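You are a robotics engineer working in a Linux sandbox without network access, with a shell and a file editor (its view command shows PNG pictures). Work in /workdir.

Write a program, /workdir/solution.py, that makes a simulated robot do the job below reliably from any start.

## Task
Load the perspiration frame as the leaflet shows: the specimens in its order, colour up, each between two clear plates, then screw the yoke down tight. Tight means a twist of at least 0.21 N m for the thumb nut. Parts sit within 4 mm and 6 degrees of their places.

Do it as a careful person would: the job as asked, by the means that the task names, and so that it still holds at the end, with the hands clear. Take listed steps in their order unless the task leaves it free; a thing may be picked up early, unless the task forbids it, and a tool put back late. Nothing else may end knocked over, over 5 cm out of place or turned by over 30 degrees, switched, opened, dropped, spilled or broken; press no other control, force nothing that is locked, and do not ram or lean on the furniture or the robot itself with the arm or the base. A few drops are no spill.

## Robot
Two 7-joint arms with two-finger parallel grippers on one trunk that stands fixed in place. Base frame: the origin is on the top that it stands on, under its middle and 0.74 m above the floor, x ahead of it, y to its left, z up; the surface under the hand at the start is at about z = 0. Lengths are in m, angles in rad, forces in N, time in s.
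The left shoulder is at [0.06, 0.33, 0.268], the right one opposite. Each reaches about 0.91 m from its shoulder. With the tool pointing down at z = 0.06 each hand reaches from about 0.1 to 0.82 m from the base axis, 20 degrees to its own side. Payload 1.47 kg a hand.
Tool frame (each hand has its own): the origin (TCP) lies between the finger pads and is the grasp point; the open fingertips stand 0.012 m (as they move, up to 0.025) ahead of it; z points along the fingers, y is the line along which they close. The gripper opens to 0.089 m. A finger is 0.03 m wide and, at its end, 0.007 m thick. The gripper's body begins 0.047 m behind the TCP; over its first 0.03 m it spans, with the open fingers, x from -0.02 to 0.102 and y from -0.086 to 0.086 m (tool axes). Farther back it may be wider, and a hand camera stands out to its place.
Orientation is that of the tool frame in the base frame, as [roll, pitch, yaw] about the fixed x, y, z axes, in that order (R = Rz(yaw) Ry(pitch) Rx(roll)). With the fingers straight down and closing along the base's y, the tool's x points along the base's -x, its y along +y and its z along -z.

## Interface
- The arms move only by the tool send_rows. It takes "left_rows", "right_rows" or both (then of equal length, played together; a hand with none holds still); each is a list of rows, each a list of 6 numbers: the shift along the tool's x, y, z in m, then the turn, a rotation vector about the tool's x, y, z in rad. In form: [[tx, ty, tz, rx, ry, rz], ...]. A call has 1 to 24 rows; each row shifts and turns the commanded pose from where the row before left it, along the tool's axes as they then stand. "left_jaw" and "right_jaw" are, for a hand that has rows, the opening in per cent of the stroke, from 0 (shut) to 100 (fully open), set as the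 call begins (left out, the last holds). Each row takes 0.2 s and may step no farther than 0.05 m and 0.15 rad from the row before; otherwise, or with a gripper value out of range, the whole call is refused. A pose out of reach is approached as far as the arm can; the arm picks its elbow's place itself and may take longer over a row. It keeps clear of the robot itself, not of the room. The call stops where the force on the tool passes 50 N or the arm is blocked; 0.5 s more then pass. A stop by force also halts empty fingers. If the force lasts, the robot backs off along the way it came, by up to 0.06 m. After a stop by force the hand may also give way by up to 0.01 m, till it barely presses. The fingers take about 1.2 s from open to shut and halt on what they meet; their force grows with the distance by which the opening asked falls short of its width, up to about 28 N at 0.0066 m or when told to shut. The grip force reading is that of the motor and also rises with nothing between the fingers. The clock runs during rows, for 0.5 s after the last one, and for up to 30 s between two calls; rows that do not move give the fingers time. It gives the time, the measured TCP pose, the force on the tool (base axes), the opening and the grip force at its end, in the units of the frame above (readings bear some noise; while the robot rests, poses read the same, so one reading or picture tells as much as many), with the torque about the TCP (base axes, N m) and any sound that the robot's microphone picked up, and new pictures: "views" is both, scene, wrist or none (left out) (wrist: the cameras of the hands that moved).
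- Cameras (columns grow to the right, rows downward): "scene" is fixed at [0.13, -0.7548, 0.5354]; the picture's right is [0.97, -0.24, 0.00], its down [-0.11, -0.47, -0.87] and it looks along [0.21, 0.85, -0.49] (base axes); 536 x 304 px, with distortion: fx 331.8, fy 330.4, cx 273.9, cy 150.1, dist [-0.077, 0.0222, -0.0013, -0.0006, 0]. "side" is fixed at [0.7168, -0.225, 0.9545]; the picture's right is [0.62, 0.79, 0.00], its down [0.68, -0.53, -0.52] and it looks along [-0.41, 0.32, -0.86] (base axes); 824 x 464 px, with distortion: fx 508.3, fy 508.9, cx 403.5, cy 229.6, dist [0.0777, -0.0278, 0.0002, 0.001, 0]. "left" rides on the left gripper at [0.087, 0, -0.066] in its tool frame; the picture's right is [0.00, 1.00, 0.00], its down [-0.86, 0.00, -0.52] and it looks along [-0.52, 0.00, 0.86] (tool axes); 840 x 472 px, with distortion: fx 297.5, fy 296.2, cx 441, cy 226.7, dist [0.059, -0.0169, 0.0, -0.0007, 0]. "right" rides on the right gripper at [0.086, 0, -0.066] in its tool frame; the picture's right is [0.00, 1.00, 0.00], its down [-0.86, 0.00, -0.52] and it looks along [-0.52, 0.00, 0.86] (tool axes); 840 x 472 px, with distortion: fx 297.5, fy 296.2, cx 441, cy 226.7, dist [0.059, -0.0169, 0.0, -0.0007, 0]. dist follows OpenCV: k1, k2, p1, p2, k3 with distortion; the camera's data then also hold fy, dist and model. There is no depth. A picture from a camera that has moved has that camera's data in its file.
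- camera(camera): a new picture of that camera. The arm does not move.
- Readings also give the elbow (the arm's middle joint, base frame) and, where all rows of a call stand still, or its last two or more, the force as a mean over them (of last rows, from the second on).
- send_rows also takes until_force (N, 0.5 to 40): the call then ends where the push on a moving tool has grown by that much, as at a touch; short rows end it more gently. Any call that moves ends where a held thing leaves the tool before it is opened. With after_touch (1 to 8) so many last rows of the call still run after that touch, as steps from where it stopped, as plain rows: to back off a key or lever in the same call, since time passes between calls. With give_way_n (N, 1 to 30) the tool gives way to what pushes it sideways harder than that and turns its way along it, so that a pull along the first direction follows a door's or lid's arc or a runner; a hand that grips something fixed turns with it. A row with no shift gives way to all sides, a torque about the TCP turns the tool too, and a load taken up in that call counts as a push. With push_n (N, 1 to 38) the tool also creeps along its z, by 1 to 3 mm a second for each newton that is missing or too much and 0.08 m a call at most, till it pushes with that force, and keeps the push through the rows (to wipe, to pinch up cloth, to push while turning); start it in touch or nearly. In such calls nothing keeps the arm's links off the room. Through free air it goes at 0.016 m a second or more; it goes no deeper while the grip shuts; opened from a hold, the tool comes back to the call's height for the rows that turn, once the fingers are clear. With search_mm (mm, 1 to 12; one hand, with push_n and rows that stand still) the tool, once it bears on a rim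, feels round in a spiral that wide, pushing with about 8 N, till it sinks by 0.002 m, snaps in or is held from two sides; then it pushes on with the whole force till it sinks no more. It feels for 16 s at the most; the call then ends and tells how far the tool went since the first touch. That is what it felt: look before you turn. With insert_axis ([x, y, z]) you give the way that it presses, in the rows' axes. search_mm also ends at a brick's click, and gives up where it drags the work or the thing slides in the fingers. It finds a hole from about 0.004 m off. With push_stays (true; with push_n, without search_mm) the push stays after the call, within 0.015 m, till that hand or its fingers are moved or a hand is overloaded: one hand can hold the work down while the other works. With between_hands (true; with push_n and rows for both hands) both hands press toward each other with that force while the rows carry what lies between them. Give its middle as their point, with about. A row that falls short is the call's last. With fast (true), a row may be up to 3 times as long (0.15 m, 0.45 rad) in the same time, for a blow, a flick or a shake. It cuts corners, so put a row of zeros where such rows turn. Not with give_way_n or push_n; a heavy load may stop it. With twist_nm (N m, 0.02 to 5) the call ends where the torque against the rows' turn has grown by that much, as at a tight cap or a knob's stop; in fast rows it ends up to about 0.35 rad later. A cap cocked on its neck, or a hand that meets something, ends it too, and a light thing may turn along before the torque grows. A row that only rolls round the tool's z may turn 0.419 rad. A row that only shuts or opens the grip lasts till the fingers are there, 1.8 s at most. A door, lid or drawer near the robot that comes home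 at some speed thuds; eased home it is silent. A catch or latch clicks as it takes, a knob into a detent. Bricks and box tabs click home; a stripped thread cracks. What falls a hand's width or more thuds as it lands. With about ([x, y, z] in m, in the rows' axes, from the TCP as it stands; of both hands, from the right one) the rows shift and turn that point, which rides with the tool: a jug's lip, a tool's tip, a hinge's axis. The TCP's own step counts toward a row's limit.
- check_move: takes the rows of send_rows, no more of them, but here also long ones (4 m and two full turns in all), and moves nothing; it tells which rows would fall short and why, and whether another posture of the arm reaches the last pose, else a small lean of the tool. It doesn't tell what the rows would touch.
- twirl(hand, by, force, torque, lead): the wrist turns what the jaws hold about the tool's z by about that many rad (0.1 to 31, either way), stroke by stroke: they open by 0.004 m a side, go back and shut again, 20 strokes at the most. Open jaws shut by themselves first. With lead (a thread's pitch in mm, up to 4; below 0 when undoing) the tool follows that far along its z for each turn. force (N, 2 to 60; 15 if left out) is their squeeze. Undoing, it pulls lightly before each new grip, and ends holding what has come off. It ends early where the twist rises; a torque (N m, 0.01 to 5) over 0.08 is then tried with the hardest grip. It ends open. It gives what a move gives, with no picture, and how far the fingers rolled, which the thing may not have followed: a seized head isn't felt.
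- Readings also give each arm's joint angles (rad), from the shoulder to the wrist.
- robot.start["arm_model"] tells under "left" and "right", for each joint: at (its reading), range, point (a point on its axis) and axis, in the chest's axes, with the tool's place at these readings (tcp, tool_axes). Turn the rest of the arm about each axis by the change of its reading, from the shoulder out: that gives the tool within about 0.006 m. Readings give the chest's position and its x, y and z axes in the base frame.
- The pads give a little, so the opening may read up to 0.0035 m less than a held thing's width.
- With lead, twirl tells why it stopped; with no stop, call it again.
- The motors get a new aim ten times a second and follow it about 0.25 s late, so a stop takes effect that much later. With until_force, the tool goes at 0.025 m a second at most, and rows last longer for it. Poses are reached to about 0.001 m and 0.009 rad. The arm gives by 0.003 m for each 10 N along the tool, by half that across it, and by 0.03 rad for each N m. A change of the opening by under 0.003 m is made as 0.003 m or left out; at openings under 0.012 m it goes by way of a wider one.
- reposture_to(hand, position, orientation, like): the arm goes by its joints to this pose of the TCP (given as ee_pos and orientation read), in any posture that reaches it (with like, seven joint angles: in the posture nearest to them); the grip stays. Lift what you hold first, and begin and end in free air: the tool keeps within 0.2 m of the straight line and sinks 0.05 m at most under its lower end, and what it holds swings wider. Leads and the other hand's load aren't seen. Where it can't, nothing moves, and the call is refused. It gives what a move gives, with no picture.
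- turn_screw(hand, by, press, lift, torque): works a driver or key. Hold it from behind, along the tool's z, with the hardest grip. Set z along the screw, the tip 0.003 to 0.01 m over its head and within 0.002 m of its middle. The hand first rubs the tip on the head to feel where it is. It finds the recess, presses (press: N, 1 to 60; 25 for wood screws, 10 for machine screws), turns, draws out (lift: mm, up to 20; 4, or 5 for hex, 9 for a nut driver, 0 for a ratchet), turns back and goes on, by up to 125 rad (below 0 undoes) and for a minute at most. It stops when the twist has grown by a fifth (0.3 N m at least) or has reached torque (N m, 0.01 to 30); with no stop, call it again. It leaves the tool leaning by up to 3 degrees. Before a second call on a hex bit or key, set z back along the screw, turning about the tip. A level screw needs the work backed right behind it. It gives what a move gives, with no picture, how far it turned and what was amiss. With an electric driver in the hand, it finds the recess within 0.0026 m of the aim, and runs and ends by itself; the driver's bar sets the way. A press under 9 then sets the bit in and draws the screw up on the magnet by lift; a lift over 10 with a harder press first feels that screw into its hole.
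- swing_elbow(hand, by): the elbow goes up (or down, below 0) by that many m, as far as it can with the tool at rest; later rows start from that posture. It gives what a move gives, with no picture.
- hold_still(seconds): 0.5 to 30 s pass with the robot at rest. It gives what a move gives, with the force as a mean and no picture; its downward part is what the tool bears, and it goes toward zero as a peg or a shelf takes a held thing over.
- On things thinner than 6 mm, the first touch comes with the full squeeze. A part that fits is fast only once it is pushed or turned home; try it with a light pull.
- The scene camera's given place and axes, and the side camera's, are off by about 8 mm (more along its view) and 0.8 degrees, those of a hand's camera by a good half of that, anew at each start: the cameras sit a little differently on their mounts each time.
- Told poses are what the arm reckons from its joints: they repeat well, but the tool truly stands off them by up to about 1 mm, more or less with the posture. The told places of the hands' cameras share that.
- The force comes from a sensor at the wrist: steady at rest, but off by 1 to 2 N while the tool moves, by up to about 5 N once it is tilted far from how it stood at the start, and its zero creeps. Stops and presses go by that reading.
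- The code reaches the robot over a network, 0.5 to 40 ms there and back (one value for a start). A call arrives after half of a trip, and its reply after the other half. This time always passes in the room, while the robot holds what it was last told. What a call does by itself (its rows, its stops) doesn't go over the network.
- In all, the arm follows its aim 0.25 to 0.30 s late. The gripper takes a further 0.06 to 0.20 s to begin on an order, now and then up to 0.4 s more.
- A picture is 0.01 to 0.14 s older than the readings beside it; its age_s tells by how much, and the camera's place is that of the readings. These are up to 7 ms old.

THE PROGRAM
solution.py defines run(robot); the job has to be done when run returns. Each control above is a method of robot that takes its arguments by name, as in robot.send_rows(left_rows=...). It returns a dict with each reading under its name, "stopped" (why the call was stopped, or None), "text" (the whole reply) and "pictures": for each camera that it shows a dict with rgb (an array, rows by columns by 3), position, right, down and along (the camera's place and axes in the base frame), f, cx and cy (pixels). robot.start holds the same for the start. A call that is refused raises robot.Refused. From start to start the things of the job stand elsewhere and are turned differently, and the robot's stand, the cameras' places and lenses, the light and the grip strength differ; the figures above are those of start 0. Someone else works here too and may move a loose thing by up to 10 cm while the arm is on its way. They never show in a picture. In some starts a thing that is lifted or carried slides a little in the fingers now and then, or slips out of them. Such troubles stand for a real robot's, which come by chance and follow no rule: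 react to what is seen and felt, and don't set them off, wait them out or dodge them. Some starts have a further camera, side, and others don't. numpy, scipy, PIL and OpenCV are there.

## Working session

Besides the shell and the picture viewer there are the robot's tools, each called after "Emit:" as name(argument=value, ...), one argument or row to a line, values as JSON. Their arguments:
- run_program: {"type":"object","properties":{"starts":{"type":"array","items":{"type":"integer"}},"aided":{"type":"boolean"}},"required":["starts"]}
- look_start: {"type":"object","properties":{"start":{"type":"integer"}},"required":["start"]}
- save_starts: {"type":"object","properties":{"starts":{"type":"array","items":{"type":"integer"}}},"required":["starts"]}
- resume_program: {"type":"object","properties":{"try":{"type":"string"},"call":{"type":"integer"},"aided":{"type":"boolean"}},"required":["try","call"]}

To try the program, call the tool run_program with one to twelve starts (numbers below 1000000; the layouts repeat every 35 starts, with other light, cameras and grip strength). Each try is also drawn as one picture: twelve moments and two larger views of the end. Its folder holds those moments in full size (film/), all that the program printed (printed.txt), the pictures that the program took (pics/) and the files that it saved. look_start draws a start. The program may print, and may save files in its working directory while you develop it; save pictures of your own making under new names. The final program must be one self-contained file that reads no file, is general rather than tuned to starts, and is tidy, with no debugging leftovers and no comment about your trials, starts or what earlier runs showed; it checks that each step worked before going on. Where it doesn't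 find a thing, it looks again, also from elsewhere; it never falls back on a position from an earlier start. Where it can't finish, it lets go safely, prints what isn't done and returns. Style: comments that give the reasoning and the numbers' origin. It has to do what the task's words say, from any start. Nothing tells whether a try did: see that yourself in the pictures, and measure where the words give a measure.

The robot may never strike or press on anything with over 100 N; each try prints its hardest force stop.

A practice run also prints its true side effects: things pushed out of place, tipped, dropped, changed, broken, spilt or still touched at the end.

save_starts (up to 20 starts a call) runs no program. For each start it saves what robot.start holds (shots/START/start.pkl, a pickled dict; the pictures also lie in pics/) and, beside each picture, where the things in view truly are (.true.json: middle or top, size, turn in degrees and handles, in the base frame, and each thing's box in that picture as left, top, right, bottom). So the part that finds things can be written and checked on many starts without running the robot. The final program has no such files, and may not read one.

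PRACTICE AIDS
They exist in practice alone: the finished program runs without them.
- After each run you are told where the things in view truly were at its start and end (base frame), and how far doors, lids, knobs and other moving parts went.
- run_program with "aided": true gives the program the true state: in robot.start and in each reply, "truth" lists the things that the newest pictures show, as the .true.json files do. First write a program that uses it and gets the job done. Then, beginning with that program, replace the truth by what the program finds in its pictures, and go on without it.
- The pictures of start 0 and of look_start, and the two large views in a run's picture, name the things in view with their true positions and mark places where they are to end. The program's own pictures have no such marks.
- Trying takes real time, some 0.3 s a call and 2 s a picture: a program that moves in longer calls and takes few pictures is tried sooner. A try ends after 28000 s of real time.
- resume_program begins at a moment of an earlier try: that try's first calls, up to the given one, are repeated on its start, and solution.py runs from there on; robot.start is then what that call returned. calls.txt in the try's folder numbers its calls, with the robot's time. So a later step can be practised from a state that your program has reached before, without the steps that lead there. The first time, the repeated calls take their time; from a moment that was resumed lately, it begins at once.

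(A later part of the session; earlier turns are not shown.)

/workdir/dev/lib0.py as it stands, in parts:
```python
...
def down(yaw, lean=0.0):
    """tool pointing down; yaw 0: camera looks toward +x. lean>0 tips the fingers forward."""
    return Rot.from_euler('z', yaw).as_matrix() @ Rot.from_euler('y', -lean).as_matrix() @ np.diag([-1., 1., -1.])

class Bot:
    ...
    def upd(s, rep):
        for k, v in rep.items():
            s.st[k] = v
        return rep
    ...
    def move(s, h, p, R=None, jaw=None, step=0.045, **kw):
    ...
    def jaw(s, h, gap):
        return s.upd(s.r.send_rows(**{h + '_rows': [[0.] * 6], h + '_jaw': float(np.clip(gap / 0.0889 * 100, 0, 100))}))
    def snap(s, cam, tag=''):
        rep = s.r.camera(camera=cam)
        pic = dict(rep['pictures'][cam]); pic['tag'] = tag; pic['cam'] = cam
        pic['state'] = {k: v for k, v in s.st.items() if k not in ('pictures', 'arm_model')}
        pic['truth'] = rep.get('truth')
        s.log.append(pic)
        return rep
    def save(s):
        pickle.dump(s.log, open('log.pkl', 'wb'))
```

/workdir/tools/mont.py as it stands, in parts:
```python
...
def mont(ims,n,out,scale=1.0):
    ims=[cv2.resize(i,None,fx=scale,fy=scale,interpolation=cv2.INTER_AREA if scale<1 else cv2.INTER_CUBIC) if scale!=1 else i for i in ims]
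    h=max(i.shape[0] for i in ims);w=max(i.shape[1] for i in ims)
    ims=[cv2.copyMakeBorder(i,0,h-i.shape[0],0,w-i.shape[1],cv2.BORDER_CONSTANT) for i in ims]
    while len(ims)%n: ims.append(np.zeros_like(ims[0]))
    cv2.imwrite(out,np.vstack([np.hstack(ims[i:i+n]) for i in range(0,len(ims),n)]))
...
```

View /workdir/view/a.png

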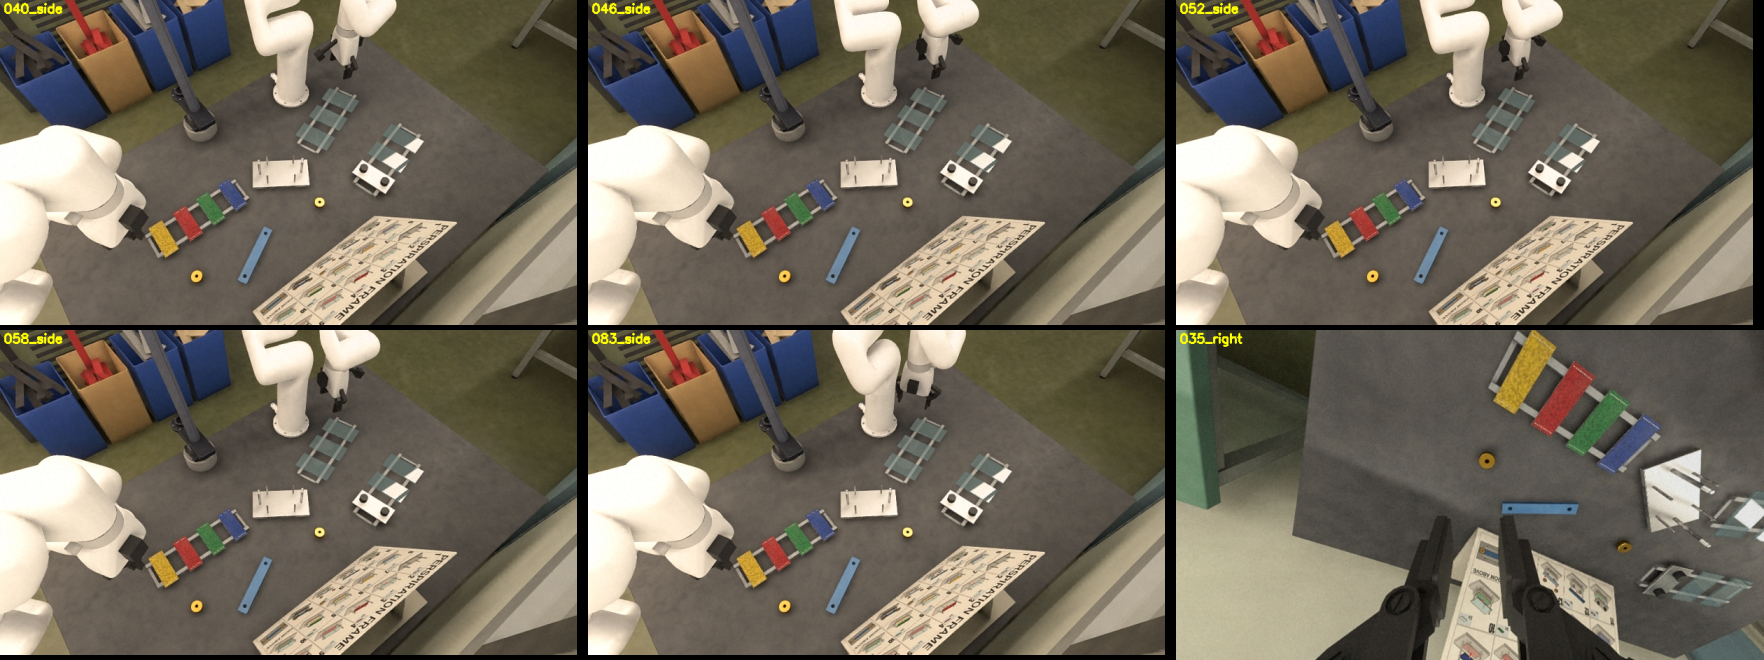

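```bash
cd /workdir; cat > dev/geo.py <<'E'
import numpy as np, cv2, pickle
from scipy.spatial.transform import Rotation as Rot
from scipy.optimize import least_squares
class V:
    def __init__(s,p):
        s.p=p; s.rgb=p['rgb']; s.g=cv2.cvtColor(s.rgb,cv2.COLOR_RGB2GRAY).astype(np.float32)
        s.C0=np.array(p['position']); R=np.array([p['right'],p['down'],p['along']]).T
        u,_,vt=np.linalg.svd(R); s.R0=u@vt; s.set(np.zeros(6))
    def set(s,d):
        s.C=s.C0+s.R0@d[:3]; s.R=s.R0@Rot.from_rotvec(d[3:6]).as_matrix()
    def proj(s,P):
        q=(np.asarray(P)-s.C)@s.R; x=q[...,0]/q[...,2]; y=q[...,1]/q[...,2]
        k1,k2,p1,p2,k3=s.p['dist']; r=x*x+y*y; f=1+r*(k1+r*(k2+r*k3))
        return np.stack([s.p['f']*(x*f+2*p1*x*y+p2*(r+2*x*x))+s.p['cx'],s.p['fy']*(y*f+p1*(r+2*y*y)+2*p2*x*y)+s.p['cy']],-1)
    def ray(s,uv):
        K=np.array([[s.p['f'],0,s.p['cx']],[0,s.p['fy'],s.p['cy']],[0,0,1]])
        q=cv2.undistortPoints(np.array(uv,float).reshape(-1,1,2),K,np.array(s.p['dist'],float)).reshape(-1,2)
        d=np.c_[q,np.ones(len(q))]@s.R.T; return d/np.linalg.norm(d,axis=1)[:,None]
    def hit(s,uv,z):
        d=s.ray(uv); return s.C+d*((z-s.C[2])/d[:,2])[:,None]
def place(P,x):
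    c,s=np.cos(x[2]),np.sin(x[2]); return np.asarray(P)@np.array([[c,s,0],[-s,c,0],[0,0,1]])+[x[0],x[1],0]
def rect(a,b,z,step=0.004):
    P=[];N=[]
    for sg in(1,-1):
        for t in np.arange(-a/2+step,a/2-step/2,step): P.append([t,sg*b/2,z]);N.append([0,sg,0])
        for t in np.arange(-b/2+step,b/2-step/2,step): P.append([sg*a/2,t,z]);N.append([sg,0,0])
    return np.array(P),np.array(N,float)
def search(v,P,N,reach,img=None,sign=-1):
    img=v.g if img is None else img
    uv=v.proj(P); T=np.cross([0,0,1],N); t=v.proj(P+1e-4*T)-uv; t/=np.linalg.norm(t,axis=1)[:,None]
    n=np.c_[t[:,1],-t[:,0]]; n*=np.sign(((v.proj(P+1e-4*N)-uv)*n).sum(1))[:,None]
    s=np.arange(-reach-1,reach+1.01,0.25); pr=0
    for k in(-1.5,0,1.5):
        m=(uv[:,None]+s[None,:,None]*n[:,None]+k*t[:,None]).astype(np.float32)
        pr=pr+cv2.remap(img,m[...,0],m[...,1],cv2.INTER_CUBIC,borderMode=cv2.BORDER_REPLICATE)/3
    g=sign*(pr[:,8:]-pr[:,:-8]); s=s[4:-4]; i=g.argmax(1); st=g.max(1)
    i=np.clip(i,1,len(s)-2); k=np.arange(len(i)); a,b,c=g[k,i-1],g[k,i],g[k,i+1]
    o=s[i]+0.25*np.clip(0.5*(a-c)/(a-2*b+c-1e-9),-1,1)
    ok=(uv[:,0]>8)&(uv[:,0]<832)&(uv[:,1]>8)&(uv[:,1]<464)&(st>15)
    return uv+o[:,None]*n,n,ok
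E
cat > dev/geo1.py <<'E'
from geo import *
L=[p for p in pickle.load(open('../runs/005_start0/log.pkl','rb')) if p['tag']=='base']
Vs=[V(p) for p in L]
x=np.array([0.297,0.099,np.radians(-125),0.012,0,0,0,0,0,0,0.0])
P0,N0=rect(0.17,0.09,0)
for reach in(14,8,4,2,2):
    obs=[]
    for v in Vs:
        v.set(x[4:10]); P=place(P0,x)+[0,0,x[3]]; N=place(N0,[0,0,x[2]])
        obs.append(search(v,P,N,reach))
    def res(x):
        r=[]
        for v,(e,n,ok) in zip(Vs,obs):
            v.set(x[4:10]); r.append((((v.proj(place(P0,x)+[0,0,x[3]])-e)*n).sum(1)+x[10])[ok])
        return r
    x=least_squares(lambda x:np.concatenate(res(x)),x,loss='cauchy',f_scale=reach/4,x_scale='jac').x
    print(np.round(x*1000,1),np.degrees(x[2]),[round(float(np.median(abs(r))),2) for r in res(x)])
np.save('/tmp/x.npy',x)
# per view pose
for v,(e,n,ok) in zip(Vs,obs):
    v.set(x[4:10])
    y=least_squares(lambda y:(((v.proj(place(P0,y)+[0,0,x[3]+y[3]])-e)*n).sum(1)+x[10])[ok],np.r_[x[:3],0],loss='cauchy',f_scale=.5,x_scale='jac').x
    print(np.round((y-np.r_[x[:3],0])*1000,2))
import sys; sys.path.append('../tools'); from mont import mont
ims=[]
for v in Vs:
    v.set(x[4:10]); im=v.rgb[...,::-1].copy(); ims.append(im)
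mont(ims[:9],3,'../view/a.png',0.75)
E
cd dev; python3 geo1.py
```

```text
[ 2.9660e+02  9.8300e+01 -2.1819e+03  1.1900e+01  4.0000e+00  7.0000e-01
  3.6000e+00  3.4000e+00  1.0400e+01  2.2000e+00 -5.1960e+02] -125.01496398710242 [0.25, 0.17, 0.2, 0.32, 0.22, 1.59, 1.53, 0.19, 0.22, 0.22, 0.29]
[ 2.9660e+02  9.8300e+01 -2.1833e+03  1.1900e+01  4.2000e+00  4.0000e-01
  3.8000e+00  2.3000e+00  9.5000e+00  3.4000e+00 -5.6140e+02] -125.09608165214584 [0.26, 0.2, 0.28, 0.21, 0.22, 1.65, 1.51, 0.16, 0.19, 0.2, 0.28]
[ 2.9660e+02  9.8400e+01 -2.1836e+03  1.1900e+01  4.2000e+00  3.0000e-01
  3.7000e+00  1.9000e+00  9.5000e+00  3.6000e+00 -5.1400e+02] -125.10896663318107 [0.27, 0.2, 0.26, 0.22, 0.21, 1.66, 1.51, 0.17, 0.18, 0.2, 0.25]
[ 2.9660e+02  9.8400e+01 -2.1835e+03  1.2000e+01  4.3000e+00  4.0000e-01
  3.5000e+00  1.6000e+00  9.6000e+00  3.7000e+00 -5.0050e+02] -125.10638905644834 [0.27, 0.2, 0.25, 0.2, 0.19, 1.41, 1.47, 0.14, 0.16, 0.17, 0.24]
[ 2.9660e+02  9.8400e+01 -2.1835e+03  1.2000e+01  4.3000e+00  4.0000e-01
  3.5000e+00  1.6000e+00  9.6000e+00  3.7000e+00 -4.9950e+02] -125.10363415091986 [0.28, 0.2, 0.25, 0.2, 0.19, 1.38, 1.48, 0.14, 0.16, 0.16, 0.24]
[ 0.39  0.54 -0.57  0.  ]
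[ 0.04  0.05 -0.88  0.56]
[-0.12  0.2   1.33  0.2 ]
[ 0.19 -0.18  0.54 -0.27]
[-0.19 -0.03  1.98  0.23]
[-1.21  0.44  2.23  0.4 ]
[ 0.6  -0.82 -2.11 -0.48]
[ 0.01  0.08 -1.43 -0.14]
[ 0.06  0.09 -1.27 -0.13]
[ 0.05  0.1  -1.45 -0.12]
[-0.16 -0.28 -1.36  0.33]
```

View /workdir/view/a.png

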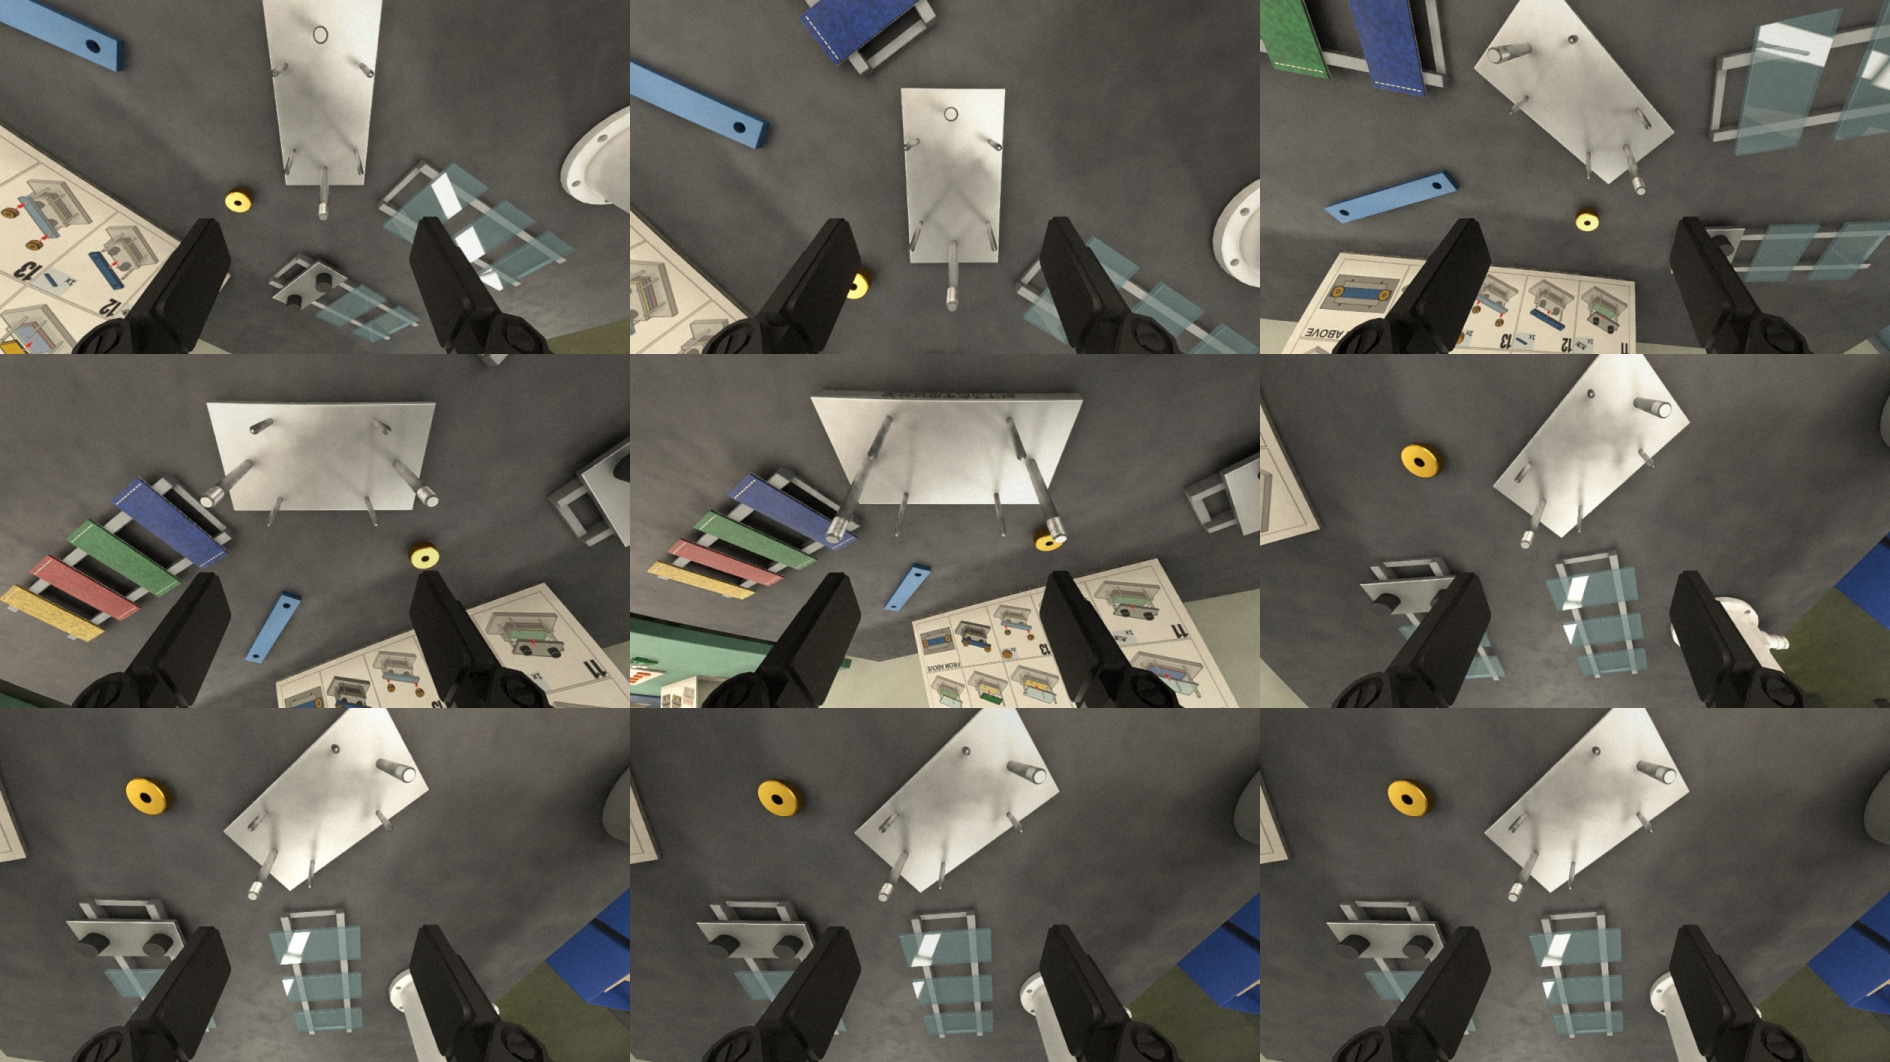

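```bash
cd /workdir/dev; cat > geo2.py <<'E'
from geo import *
import sys; sys.path.append('../tools'); from mont import mont
L=[p for p in pickle.load(open('../runs/005_start0/log.pkl','rb')) if p['tag']=='base']
Vs=[V(p) for p in L]; x=np.load('/tmp/x.npy')
def circ(c,r,z): a=np.linspace(0,2*np.pi,13); return np.c_[c[0]+r*np.cos(a),c[1]+r*np.sin(a),np.full(13,z)]
sx,px,py,ph=[float(a) for a in sys.argv[1:5]]
ims=[];Z=7
for vi,c,z in [(0,(sx,0),.09),(0,(-sx,0),.09),(1,(sx,0),.09),(3,(sx,0),.09),(3,(-sx,0),.09),(4,(-sx,0),.085),(3,(px,py),.035),(3,(px,-py),.035),(3,(-px,py),.035),(3,(-px,-py),.035),(1,(px,py),.035),(1,(px,-py),.035)]:
    v=Vs[vi]; v.set(x[4:10]); u=np.round(v.proj(place([[c[0],c[1],z]],x))[0]).astype(int)-25
    im=cv2.resize(v.rgb[u[1]:u[1]+50,u[0]:u[0]+50,::-1],None,fx=Z,fy=Z,interpolation=cv2.INTER_CUBIC)
    C=[circ(c,.004,.09),circ(c,.004,.078)] if c[1]==0 else [circ(c,.0025,.012),circ(c,.0025,ph)]
    for k in C:
        for q in (v.proj(place(k,x))-u+0.5)*Z-0.5: cv2.circle(im,(int(round(q[0])),int(round(q[1]))),1,(0,0,255),-1)
    ims.append(im)
mont(ims,6,'../view/a.png')
E
python3 geo2.py 0.065 0.04 0.0335 0.055
```

```text
(no output)
```

View /workdir/view/a.png

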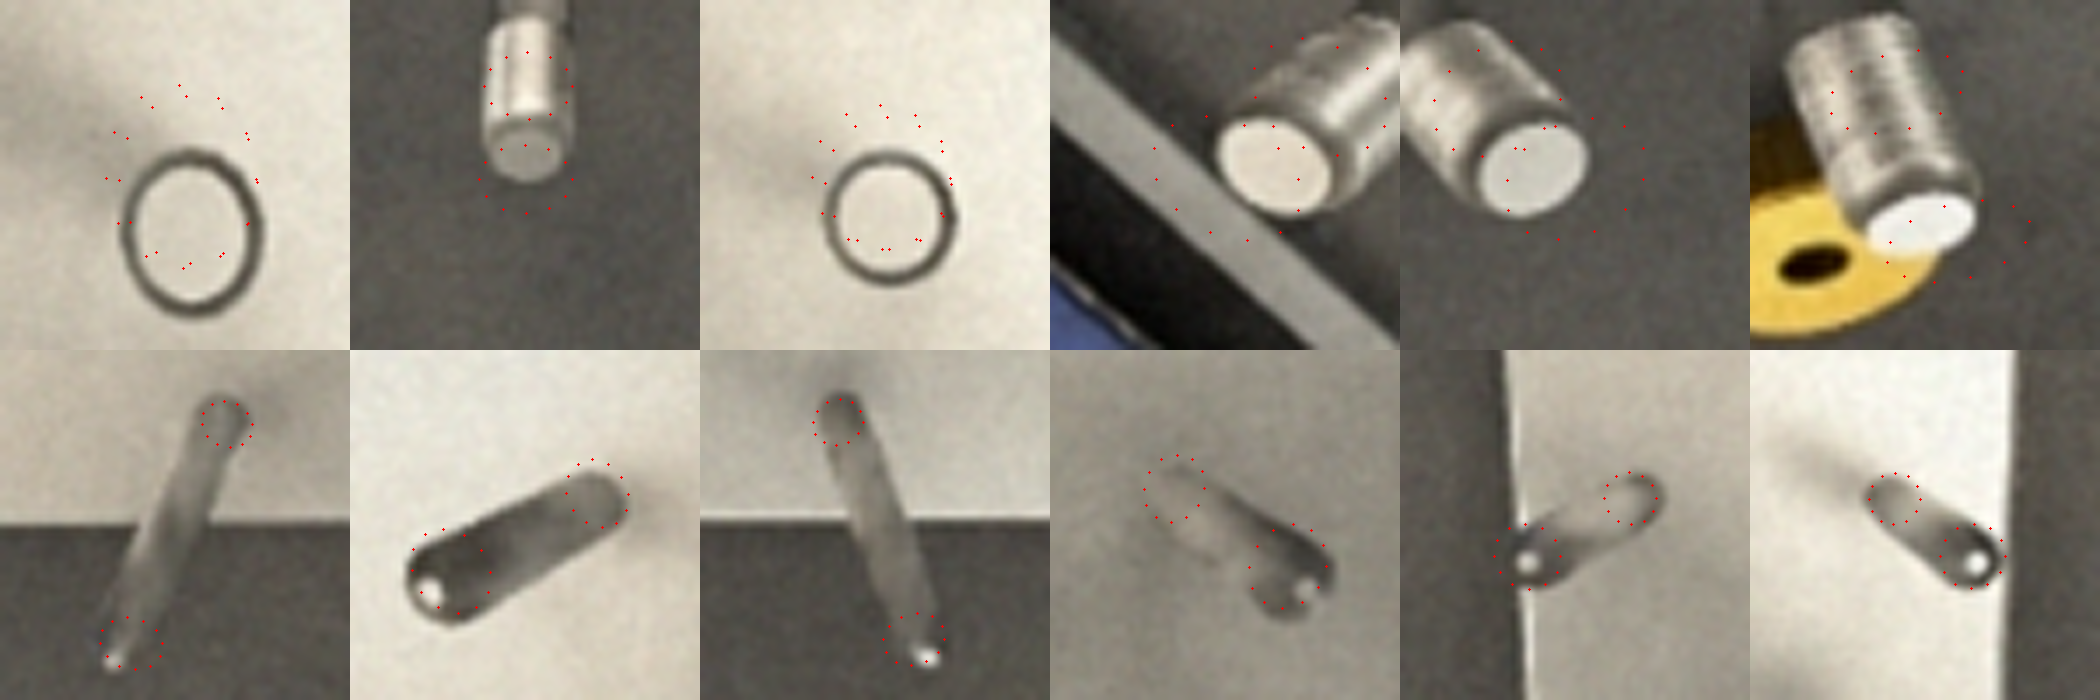

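```bash
cd /workdir/dev; sed -i 's/circ(c,.004,.09),circ(c,.004,.078)/circ(c,.0032,.09),circ(c,.004,.0892),circ(c,.004,.074)/' geo2.py; python3 geo2.py 0.0625 0.04 0.0325 0.056
```

```text
(no output)
```

View /workdir/view/a.png

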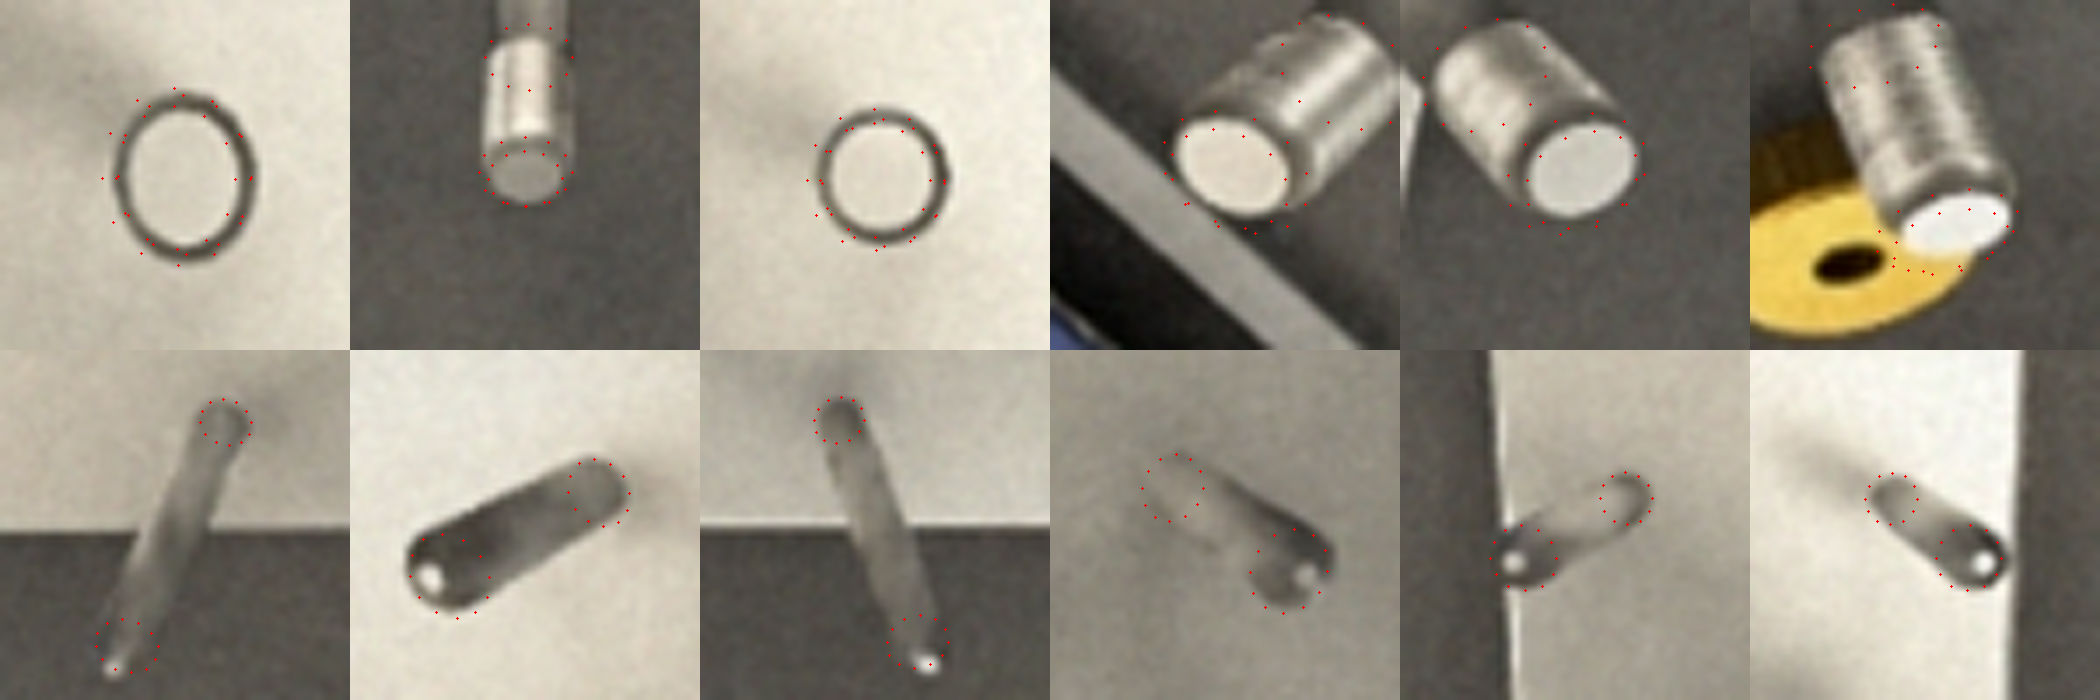

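```bash
cd /workdir
cat > dev/ex4.py <<'E'

def run(robot):
    b = Bot(robot)
    c=np.array([0.297,0.099]); a=np.radians(55)
    p=np.r_[c-0.01*np.array([np.cos(a),np.sin(a)]),0.15]
    b.move('right',p,down(a)); b.snap('right','0')
    def rows(r,tag):
        b.upd(robot.send_rows(right_rows=r)); b.snap('right',tag)
    Z=[0.]*6
    rows([Z],'still'); rows([Z]*3,'still'); rows([Z]*3,'still')
    for d in (0.0003,0.0003,0.0003,-0.0003,-0.0003,-0.0003,0.001,-0.001):
        rows([[d,0,0,0,0,0],Z],'x%g'%d)
    for d in (0.0003,0.0003,-0.0003,-0.0003):
        rows([[0,d,0,0,0,0],Z],'y%g'%d)
    rows([[0,0.04,0,0,0,0],[0,-0.04,0,0,0,0]],'y+-')
    rows([[0,-0.04,0,0,0,0],[0,0.04,0,0,0,0],Z,Z],'y-+')
    rows([[0,0,-0.04,0,0,0],[0,0,0.04,0,0,0],Z,Z],'z-+')
    rows([[0,0,0.01,0,0,0]]*3+[Z,Z],'z+30')
    rows([[0,0,-0.01,0,0,0]]*3+[Z,Z],'z-30')
    rows([[0,0,0,0,0,-0.14]]*3+[[0,0,0,0,0,0.14]]*3+[Z,Z],'rz')
    b.save()
E
cat dev/lib0.py dev/ex4.py > solution.py
```

```text
(no output)
```

Emit:
run_program(
  starts=[0],
  aided=true,
)

```text
start 0: the program ran to its end; ended at 26 s after 44 calls; force stops 0; side effects: none; picture: runs/006_start0/film.png
truly, at the start (base frame, m): frame base middle [0.297, 0.099, 0.045], turned -125.0 degrees; acrylic plate middle [0.26, 0.269, 0.015], turned 20.0 degrees; webbing specimen middle [0.263, -0.204, 0.013], turned -1.0 degrees; acrylic plate middle [0.228, 0.354, 0.015], turned 20.0 degrees; webbing specimen middle [0.266, -0.058, 0.013], turned -1.0 degrees; acrylic plate middle [0.197, 0.438, 0.015], turned 20.0 degrees; webbing specimen middle [0.262, -0.277, 0.013], turned -1.0 degrees; acrylic plate middle [0.459, 0.398, 0.015], turned 13.0 degrees; webbing specimen middle [0.265, -0.131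, 0.013], turned -1.0 degrees; acrylic plate middle [0.438, 0.485, 0.015], turned 13.0 degrees; pressure plate middle [0.479, 0.31, 0.023], turned 13.0 degrees; yoke bar middle [0.449, -0.105, 0.004], turned -62.0 degrees; thumb nut middle [0.404, -0.258, 0.008], turned 9.0 degrees; thumb nut middle [0.443, 0.128, 0.008], turned -60.0 degrees; plate rest middle [0.459, 0.398, 0.006], turned -77.0 degrees; plate rest middle [0.264, -0.168, 0.006], turned -91.0 degrees
truly, at the end (base frame, m): frame base middle [0.297, 0.099, 0.045], turned -125.0 degrees; acrylic plate middle [0.26, 0.269, 0.015], turned 20.0 degrees; webbing specimen middle [0.263, -0.204, 0.013], turned -1.0 degrees; acrylic plate middle [0.228, 0.354, 0.015], turned 20.0 degrees; webbing specimen middle [0.266, -0.058, 0.013], turned -1.0 degrees; acrylic plate middle [0.197, 0.438, 0.015], turned 20.0 degrees; webbing specimen middle [0.262, -0.277, 0.013], turned -1.0 degrees; acrylic plate middle [0.459, 0.398, 0.015], turned 13.0 degrees; webbing specimen middle [0.265, -0.131, 0.013], turned -1.0 degrees; acrylic plate middle [0.438, 0.485, 0.015], turned 13.0 degrees; pressure plate middle [0.479, 0.31, 0.023], turned 13.0 degrees; yoke bar middle [0.449, -0.105, 0.004], turned -62.0 degrees; thumb nut middle [0.404, -0.258, 0.008], turned 9.0 degrees; thumb nut middle [0.443, 0.128, 0.008], turned -60.0 degrees; plate rest middle [0.459, 0.398, 0.006], turned -77.0 degrees; plate rest middle [0.264, -0.168, 0.006], turned -91.0 degrees
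```

```bash
cd /workdir/dev; cat > geo3.py <<'E'
from geo import *
import glob
L=pickle.load(open(sorted(glob.glob('../runs/*/log.pkl'))[-1],'rb'))
x=np.load('/tmp/x.npy'); P0,N0=rect(0.17,0.09,0.012)
v0=None
for p in L:
    v=V(p); v.set(x[4:10]); y=x[:3].copy()
    for reach in(5,2,2):
        e,n,ok=search(v,place(P0,y),place(N0,[0,0,y[2]]),reach)
        y=least_squares(lambda y:(((v.proj(place(P0,y))-e)*n).sum(1)+x[10])[ok],y,loss='cauchy',f_scale=.5,x_scale='jac').x
    st=p['state']; pe=np.array(st['right_ee_pos']); R=Rot.from_euler('xyz',st['right_orientation']).as_matrix()
    if v0 is None: v0=v; pe0=pe; R0=R; M=R.T@v.R0; off=R.T@(v.C0-pe); y0=y
    Rc=v.R0@M.T; pc=v.C0-Rc@off
    f=lambda a:np.array2string(np.array(a)*1000,precision=2,suppress_small=True,formatter={'float':lambda x:'%6.2f'%x})
    print('%8s'%p['tag'],'ee',f(R0.T@(pe-pe0)),f(Rot.from_matrix(R0.T@R).as_rotvec()),'cam',f(R0.T@(pc-pe0)),f(Rot.from_matrix(R0.T@Rc).as_rotvec()),'base',f(y-y0),p['age_s'])
E
python3 geo3.py
```

```text
       0 ee [  0.00   0.00   0.00] [  0.00   0.00   0.00] cam [  0.00   0.00   0.00] [ -0.00   0.00  -0.00] base [  0.00   0.00   0.00] 0.113
   still ee [  0.53   0.24  -0.20] [  2.00  -2.00   1.01] cam [  0.51   0.23  -0.18] [  0.47  -2.09   1.63] base [ -1.55  -0.76  -0.18] 0.116
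   still ee [  0.48   0.15  -0.30] [  2.00  -2.00   1.01] cam [  0.51   0.21  -0.19] [  0.54  -2.17   1.73] base [ -1.59  -0.77  -0.06] 0.119
   still ee [  0.48   0.15  -0.30] [  2.00  -2.00   1.01] cam [  0.51   0.21  -0.19] [  0.45  -2.13   1.82] base [ -1.62  -0.76  -0.08] 0.122
 x0.0003 ee [  0.48   0.15  -0.30] [  2.00  -2.00   1.01] cam [  0.51   0.21  -0.19] [  0.45  -2.13   1.82] base [ -1.62  -0.75   0.04] 0.092
 x0.0003 ee [  0.48   0.15  -0.30] [  2.00  -2.00   1.01] cam [  0.51   0.21  -0.18] [  0.50  -2.11   1.82] base [ -1.62  -0.76   0.18] 0.119
 x0.0003 ee [  1.55  -0.23  -0.70] [  2.00  -2.00   1.01] cam [  1.44  -0.21  -0.39] [  0.75  -2.15   1.75] base [ -1.50  -0.78   0.17] 0.099
x-0.0003 ee [  1.55  -0.23  -0.60] [  2.00  -2.00   1.01] cam [  1.45  -0.21  -0.38] [  0.76  -2.03   1.72] base [ -1.50  -0.82   0.01] 0.102
x-0.0003 ee [  0.56   0.10  -0.10] [  2.00  -2.00   1.01] cam [  0.35   0.07  -0.44] [  0.39  -2.80   1.56] base [ -1.34  -0.62  -0.01] 0.105
x-0.0003 ee [  0.56   0.10  -0.20] [  2.00  -2.00   1.01] cam [  0.43   0.02  -0.44] [  0.34  -2.80   1.56] base [ -1.33  -0.68  -0.07] 0.108
  x0.001 ee [  1.52  -0.09  -0.30] [  2.00  -2.00   1.01] cam [  1.74  -0.29  -0.60] [  0.51  -2.25   1.82] base [ -1.65  -0.99   0.09] 0.111
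 x-0.001 ee [  0.50   0.01  -0.20] [  2.00  -2.00   1.01] cam [  0.65   0.10  -0.01] [  0.32  -2.45   1.84] base [ -1.61  -0.81  -0.01] 0.114
 y0.0003 ee [  0.50   0.01  -0.20] [  2.00  -2.00   1.01] cam [  0.71   0.19  -0.02] [  0.27  -2.52   1.84] base [ -1.72  -0.75   0.27] 0.108
 y0.0003 ee [  0.75   1.06  -0.10] [  2.00  -2.00   1.01] cam [  1.05   0.81  -0.09] [  0.83  -2.18   1.57] base [ -1.28  -1.05  -0.04] 0.111
y-0.0003 ee [  0.77   0.92  -0.10] [  2.00  -2.00   1.01] cam [  0.99   0.71  -0.09] [  0.74  -2.14   1.79] base [ -1.31  -1.03  -0.27] 0.114
y-0.0003 ee [  0.50   0.01  -0.30] [  2.00  -2.00   1.01] cam [  0.79  -0.10   0.03] [  0.26  -1.91   1.94] base [ -1.65  -1.01   0.15] 0.117
     y+- ee [  0.45   0.29  -0.60] [ -3.19   0.00  -2.00] cam [  0.68   0.31  -0.47] [ -4.65   0.31  -1.18] base [ -1.32  -1.13  -0.62] 0.114
     y-+ ee [  0.53   0.24  -0.70] [ -3.19   0.00  -2.00] cam [  0.73   0.32  -0.59] [ -3.89   0.15  -0.95] base [ -1.68  -0.93  -0.36] 0.104
     z-+ ee [  0.28   0.05  -0.80] [ -3.19   0.00   0.00] cam [  0.54   0.20  -0.78] [ -4.06   0.18  -0.64] base [ -1.76  -0.93   0.29] 0.107
    z+30 ee [  0.58   0.00  29.70] [ -3.19   0.00   0.00] cam [  0.95   0.09  29.96] [ -4.45   0.70  -0.29] base [ -1.73  -1.02   0.35] 0.11
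    z-30 ee [  0.42   0.07  -0.40] [ -3.19   0.00   0.00] cam [  0.87  -0.03  -0.27] [ -4.18   0.28  -0.52] base [ -1.60  -1.12  -0.15] 0.113
      rz ee [  0.08  -0.06  -0.30] [ -0.00  -2.01  -4.00] cam [  0.40  -0.20  -0.17] [ -1.30  -0.84  -3.30] base [ -1.53  -1.11  -0.13] 0.116
```

```bash
cd /workdir
python3 - <<'E'
import pickle,numpy as np,glob
from scipy.spatial.transform import Rotation as Rot
for h in('left','right'):
    O=[];M=[];O2=[]
    for s in range(35):
        st=pickle.load(open(f'shots/{s}/start.pkl','rb'));p=st['pictures'][h]
        R=Rot.from_euler('xyz',st[h+'_orientation']).as_matrix()
        O.append(R.T@(p['position']-np.array(st[h+'_ee_pos'])));M.append(R.T@np.array([p['right'],p['down'],p['along']]).T)
        m=st['arm_model'][h];O2.append(np.array(m['tool_axes'])@(p['position']-np.array(m['tcp'])-[0,0,.268]))
    print(h,np.mean(O,0).round(5),np.std(O,0).round(5),np.mean(O2,0).round(5),np.std(O2,0).round(5));print(np.mean(M,0).round(4),np.std(M,0).max())
print(set((tuple(pickle.load(open(f'shots/{s}/start.pkl','rb'))['pictures'][h]['dist']),)+tuple(pickle.load(open(f'shots/{s}/start.pkl','rb'))['pictures'][h][k] for k in('cx','cy','fy')) for s in range(35) for h in('left','right')))
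E
cat > dev/ex5.py <<'E'

Z=[0.]*6
def run(robot):
    b = Bot(robot)
    def still(h='right',**k): return b.upd(robot.send_rows(**{h+'_rows':[Z]},**k))
    def show(t,h='right'): print(t,b.st['stopped'],b.st['t'],b.st[h+'_ee_pos'],b.st[h+'_ft_force'],b.st[h+'_torque'],b.st[h+'_finger_gap'],b.st[h+'_finger_force'],[ (k,v) for k,v in b.st.items() if 'sound' in k or 'hear' in k])
    def tr(n): print('   ',[(t['name'],t['centre'],t['yaw'],t['tilt'],t['foot_top_z']) for t in b.st['truth'] if t['name'].startswith(n) and np.hypot(t['centre'][0]-.2966,t['centre'][1]-.0984)<.05])
    b.move('left',[0.3,0.55,0.3],down(0.3))
    base=np.array([0.2966,0.0984]); by=np.radians(54.9)
    for name,xy,yaw,w,ztip,tip,zplace in [('acr',(0.26,0.269),20,0.058,0.0115,0.0212,0.012),('web',(0.266,-0.058),-1,0.04,0.011,0.0239,0.017)]:
        R=down(np.radians(yaw))
        b.move('right',list(xy)+[0.14],R,jaw=(w+0.014)/0.0889*100); still(); b.snap('right',name+' hover')
        b.move('right',list(xy)+[0.06],R); still(); b.snap('right',name+' hover')
        b.move('right',list(xy)+[ztip+tip],R,until_force=4,step=0.01); show('down'); still(); b.snap('right',name+' low')
        b.jaw('right',w-0.008); show('shut'); b.snap('right',name+' shut')
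        b.move('right',list(xy)+[0.14],R); still(); show('up'); b.snap('right',name+' held')
        b.move('right',list(base)+[0.14],down(by)); still(); b.move('right',list(base)+[0.122],down(by)); still(); show('over'); b.snap('right',name+' over')
        b.move('right',list(base)+[zplace+tip-0.004],down(by),until_force=4,step=0.01); show('placed'); still(); show('still'); b.snap('right',name+' placed'); b.snap('side')
        b.jaw('right',w+0.012); show('open')
        b.move('right',list(base)+[0.14],down(by)); still(); b.snap('right',name+' after'); still(views='both'); tr(name)
    # view of the right gripper from the left camera
    b.move('right',[0.33,-0.02,0.2],down(0),jaw=80)
    b.move('left',[0.33,0.27,0.26],down(-np.pi/2,0.8)); still('left'); b.snap('left','grip')
    b.move('right',[0.33,-0.02,0.2],down(np.pi/2)); still(); b.snap('left','grip')
    b.save()
E
cat dev/lib0.py dev/ex5.py > solution.py
```

```text
left [ 8.640e-02  5.000e-05 -6.637e-02] [0.00064 0.00054 0.00038] [ 8.634e-02 -5.000e-05 -6.635e-02] [0.00064 0.00058 0.0004 ]
[[-2.000e-04 -8.557e-01 -5.174e-01]
 [ 1.000e+00 -2.000e-04 -2.000e-04]
 [ 1.000e-04 -5.174e-01  8.557e-01]] 0.001154274296473168
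right [ 8.644e-02  2.000e-05 -6.563e-02] [0.00055 0.00055 0.00031] [ 8.648e-02 -7.000e-05 -6.556e-02] [0.0006  0.00053 0.0003 ]
[[ 1.000e-04 -8.558e-01 -5.173e-01]
 [ 1.000e+00  2.000e-04 -1.000e-04]
 [ 2.000e-04 -5.173e-01  8.558e-01]] 0.0012391051096599021
{((np.float64(0.059), np.float64(-0.0169), np.float64(0.0), np.float64(-0.0007), np.float64(0.0)), 441.0, 226.7, 296.2)}
```

Emit:
run_program(
  starts=[0],
  aided=true,
)

```text
start 0: the program ran to its end; ended at 61 s after 64 calls; force stops 0; side effects: none; picture: runs/007_start0/film.png
truly, at the start (base frame, m): frame base middle [0.297, 0.099, 0.045], turned -125.0 degrees; acrylic plate middle [0.26, 0.269, 0.015], turned 20.0 degrees; webbing specimen middle [0.263, -0.204, 0.013], turned -1.0 degrees; acrylic plate middle [0.228, 0.354, 0.015], turned 20.0 degrees; webbing specimen middle [0.266, -0.058, 0.013], turned -1.0 degrees; acrylic plate middle [0.197, 0.438, 0.015], turned 20.0 degrees; webbing specimen middle [0.262, -0.277, 0.013], turned -1.0 degrees; acrylic plate middle [0.459, 0.398, 0.015], turned 13.0 degrees; webbing specimen middle [0.265, -0.131, 0.013], turned -1.0 degrees; acrylic plate middle [0.438, 0.485, 0.015], turned 13.0 degrees; pressure plate middle [0.479, 0.31, 0.023], turned 13.0 degrees; yoke bar middle [0.449, -0.105, 0.004], turned -62.0 degrees; thumb nut middle [0.404, -0.258, 0.008], turned 9.0 degrees; thumb nut middle [0.443, 0.128, 0.008], turned -60.0 degrees; plate rest middle [0.459, 0.398, 0.006], turned -77.0 degrees; plate rest middle [0.264, -0.168, 0.006], turned -91.0 degrees
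truly, at the end (base frame, m): frame base middle [0.297, 0.099, 0.045], turned -125.0 degrees; acrylic plate middle [0.297, 0.099, 0.017], turned 55.0 degrees; webbing specimen middle [0.263, -0.204, 0.013], turned -1.0 degrees; acrylic plate middle [0.228, 0.354, 0.015], turned 20.0 degrees; webbing specimen middle [0.297, 0.099, 0.02], turned 55.0 degrees; acrylic plate middle [0.197, 0.438, 0.015], turned 20.0 degrees; webbing specimen middle [0.262, -0.277, 0.013], turned -1.0 degrees; acrylic plate middle [0.459, 0.398, 0.015], turned 13.0 degrees; webbing specimen middle [0.265, -0.131, 0.013], turned -1.0 degrees; acrylic plate middle [0.438, 0.485, 0.015], turned 13.0 degrees; pressure plate middle [0.479, 0.31, 0.023], turned 13.0 degrees; yoke bar middle [0.449, -0.105, 0.004], turned -62.0 degrees; thumb nut middle [0.404, -0.258, 0.008], turned 9.0 degrees; thumb nut middle [0.443, 0.128, 0.008], turned -60.0 degrees; plate rest middle [0.264, -0.168, 0.006], turned -91.0 degrees; plate rest middle [0.228, 0.354, 0.006], turned -70.0 degrees
down None 8.6 [0.2603, 0.2691, 0.0325] [0.1, 0.0, 0.1] [0.0, 0.01, 0.01] 0.072 0.1 []
shut None 11.3 [0.26, 0.2692, 0.033] [-0.1, -0.1, 0.3] [0.0, -0.01, 0.0] 0.058 26.8 []
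up None 13.3 [0.2602, 0.2688, 0.1394] [0.0, 0.0, -0.3] [0.0, -0.01, 0.0] 0.058 27.4 []
over None 17.1 [0.2969, 0.0982, 0.122] [0.0, 0.1, -0.4] [-0.01, 0.0, 0.0] 0.058 27.0 []
STOP stopped in row 10 (right hand): the force on the tool changed by as much as was asked; the commanded pose now lies on the row's line, as far along as the tool got
placed stopped in row 10 (right hand): the force on the tool changed by as much as was asked; the commanded pose now lies on the row's line, as far along as the tool got 21.5 [0.2965, 0.0987, 0.0357] [-0.4, -0.6, 1.3] [-0.03, 0.01, 0.02] 0.058 27.2 []
still None 22.3 [0.2966, 0.0988, 0.0357] [-0.3, -0.4, 0.7] [-0.01, 0.01, 0.02] 0.058 27.5 []
open None 23.5 [0.2965, 0.0988, 0.0356] [-0.1, 0.1, 0.2] [-0.02, -0.01, 0.01] 0.0699 0.1 []
    [('acrylic plate', [0.296, 0.098, 0.017], 55.0, 0, [0.014, 0.019])]
down None 32.3 [0.266, -0.0578, 0.0351] [-0.1, 0.1, 0.3] [-0.02, -0.01, 0.01] 0.054 0.0 []
shut None 34.9 [0.2661, -0.0576, 0.0354] [-0.2, -0.1, 0.5] [0.0, -0.02, 0.01] 0.0399 27.2 []
up None 36.8 [0.2665, -0.0581, 0.1393] [-0.3, 0.0, 0.0] [0.01, -0.03, 0.0] 0.0399 27.3 []
over None 41.0 [0.2965, 0.0988, 0.1224] [-0.1, -0.1, 0.1] [0.02, -0.01, 0.0] 0.0399 27.6 []
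STOP stopped in row 9 (right hand): the force on the tool changed by as much as was asked; the commanded pose now lies on the row's line, as far along as the tool got
placed stopped in row 9 (right hand): the force on the tool changed by as much as was asked; the commanded pose now lies on the row's line, as far along as the tool got 45.1 [0.2976, 0.0987, 0.0433] [-0.2, -0.6, 0.8] [0.03, -0.01, 0.01] 0.0399 27.5 []
still None 45.9 [0.2975, 0.0989, 0.0433] [-0.1, -0.3, 0.5] [0.02, -0.01, 0.01] 0.0399 27.5 []
open None 47.1 [0.2975, 0.0989, 0.0432] [-0.1, -0.2, 0.2] [0.03, -0.01, 0.0] 0.0521 0.0 []
    [('webbing specimen', [0.297, 0.099, 0.02], 55.0, 0, [0.019, 0.022])]
```

```bash
cd /workdir; python3 - <<'E'
import pickle,numpy as np,sys,cv2
from scipy.spatial.transform import Rotation as Rot
sys.path.append('tools'); from mont import mont
for run in ('003','005','006','007'):
    L=pickle.load(open(f'runs/{run}_start0/log.pkl','rb'))
    O=[];M=[]
    for p in L:
        if p['cam']!='right': continue
        st=p['state'];R=Rot.from_euler('xyz',st['right_orientation']).as_matrix()
        O.append(R.T@(p['position']-np.array(st['right_ee_pos'])));M.append(R.T@np.array([p['right'],p['down'],p['along']]).T)
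    print(run,np.mean(O,0).round(5),np.std(O,0).round(5),np.mean(M,0)[:,2].round(4),np.std(M,0).max())
sel=[p for p in L if p['tag'] in('acr low','acr held','acr over','acr placed','web over','web after','grip')]
mont([p['rgb'][...,::-1] for p in sel],2,'view/a.png')
E
```

```text
003 [ 8.710e-02  1.000e-05 -6.593e-02] [0.00024 0.00019 0.00017] [-5.172e-01  5.000e-04  8.559e-01] 0.0008344978545666969
005 [ 0.08667  0.00046 -0.06565] [0.00035 0.00028 0.00018] [-0.5174  0.      0.8557] 0.0004894314293323216
006 [ 0.08677  0.00063 -0.06562] [0.00016 0.00012 0.00016] [-5.173e-01  6.000e-04  8.558e-01] 0.0005272064987135237
007 [ 0.08698  0.00039 -0.06569] [0.00017 0.00029 0.00011] [-5.175e-01 -1.000e-04  8.557e-01] 0.000588447892719358
```

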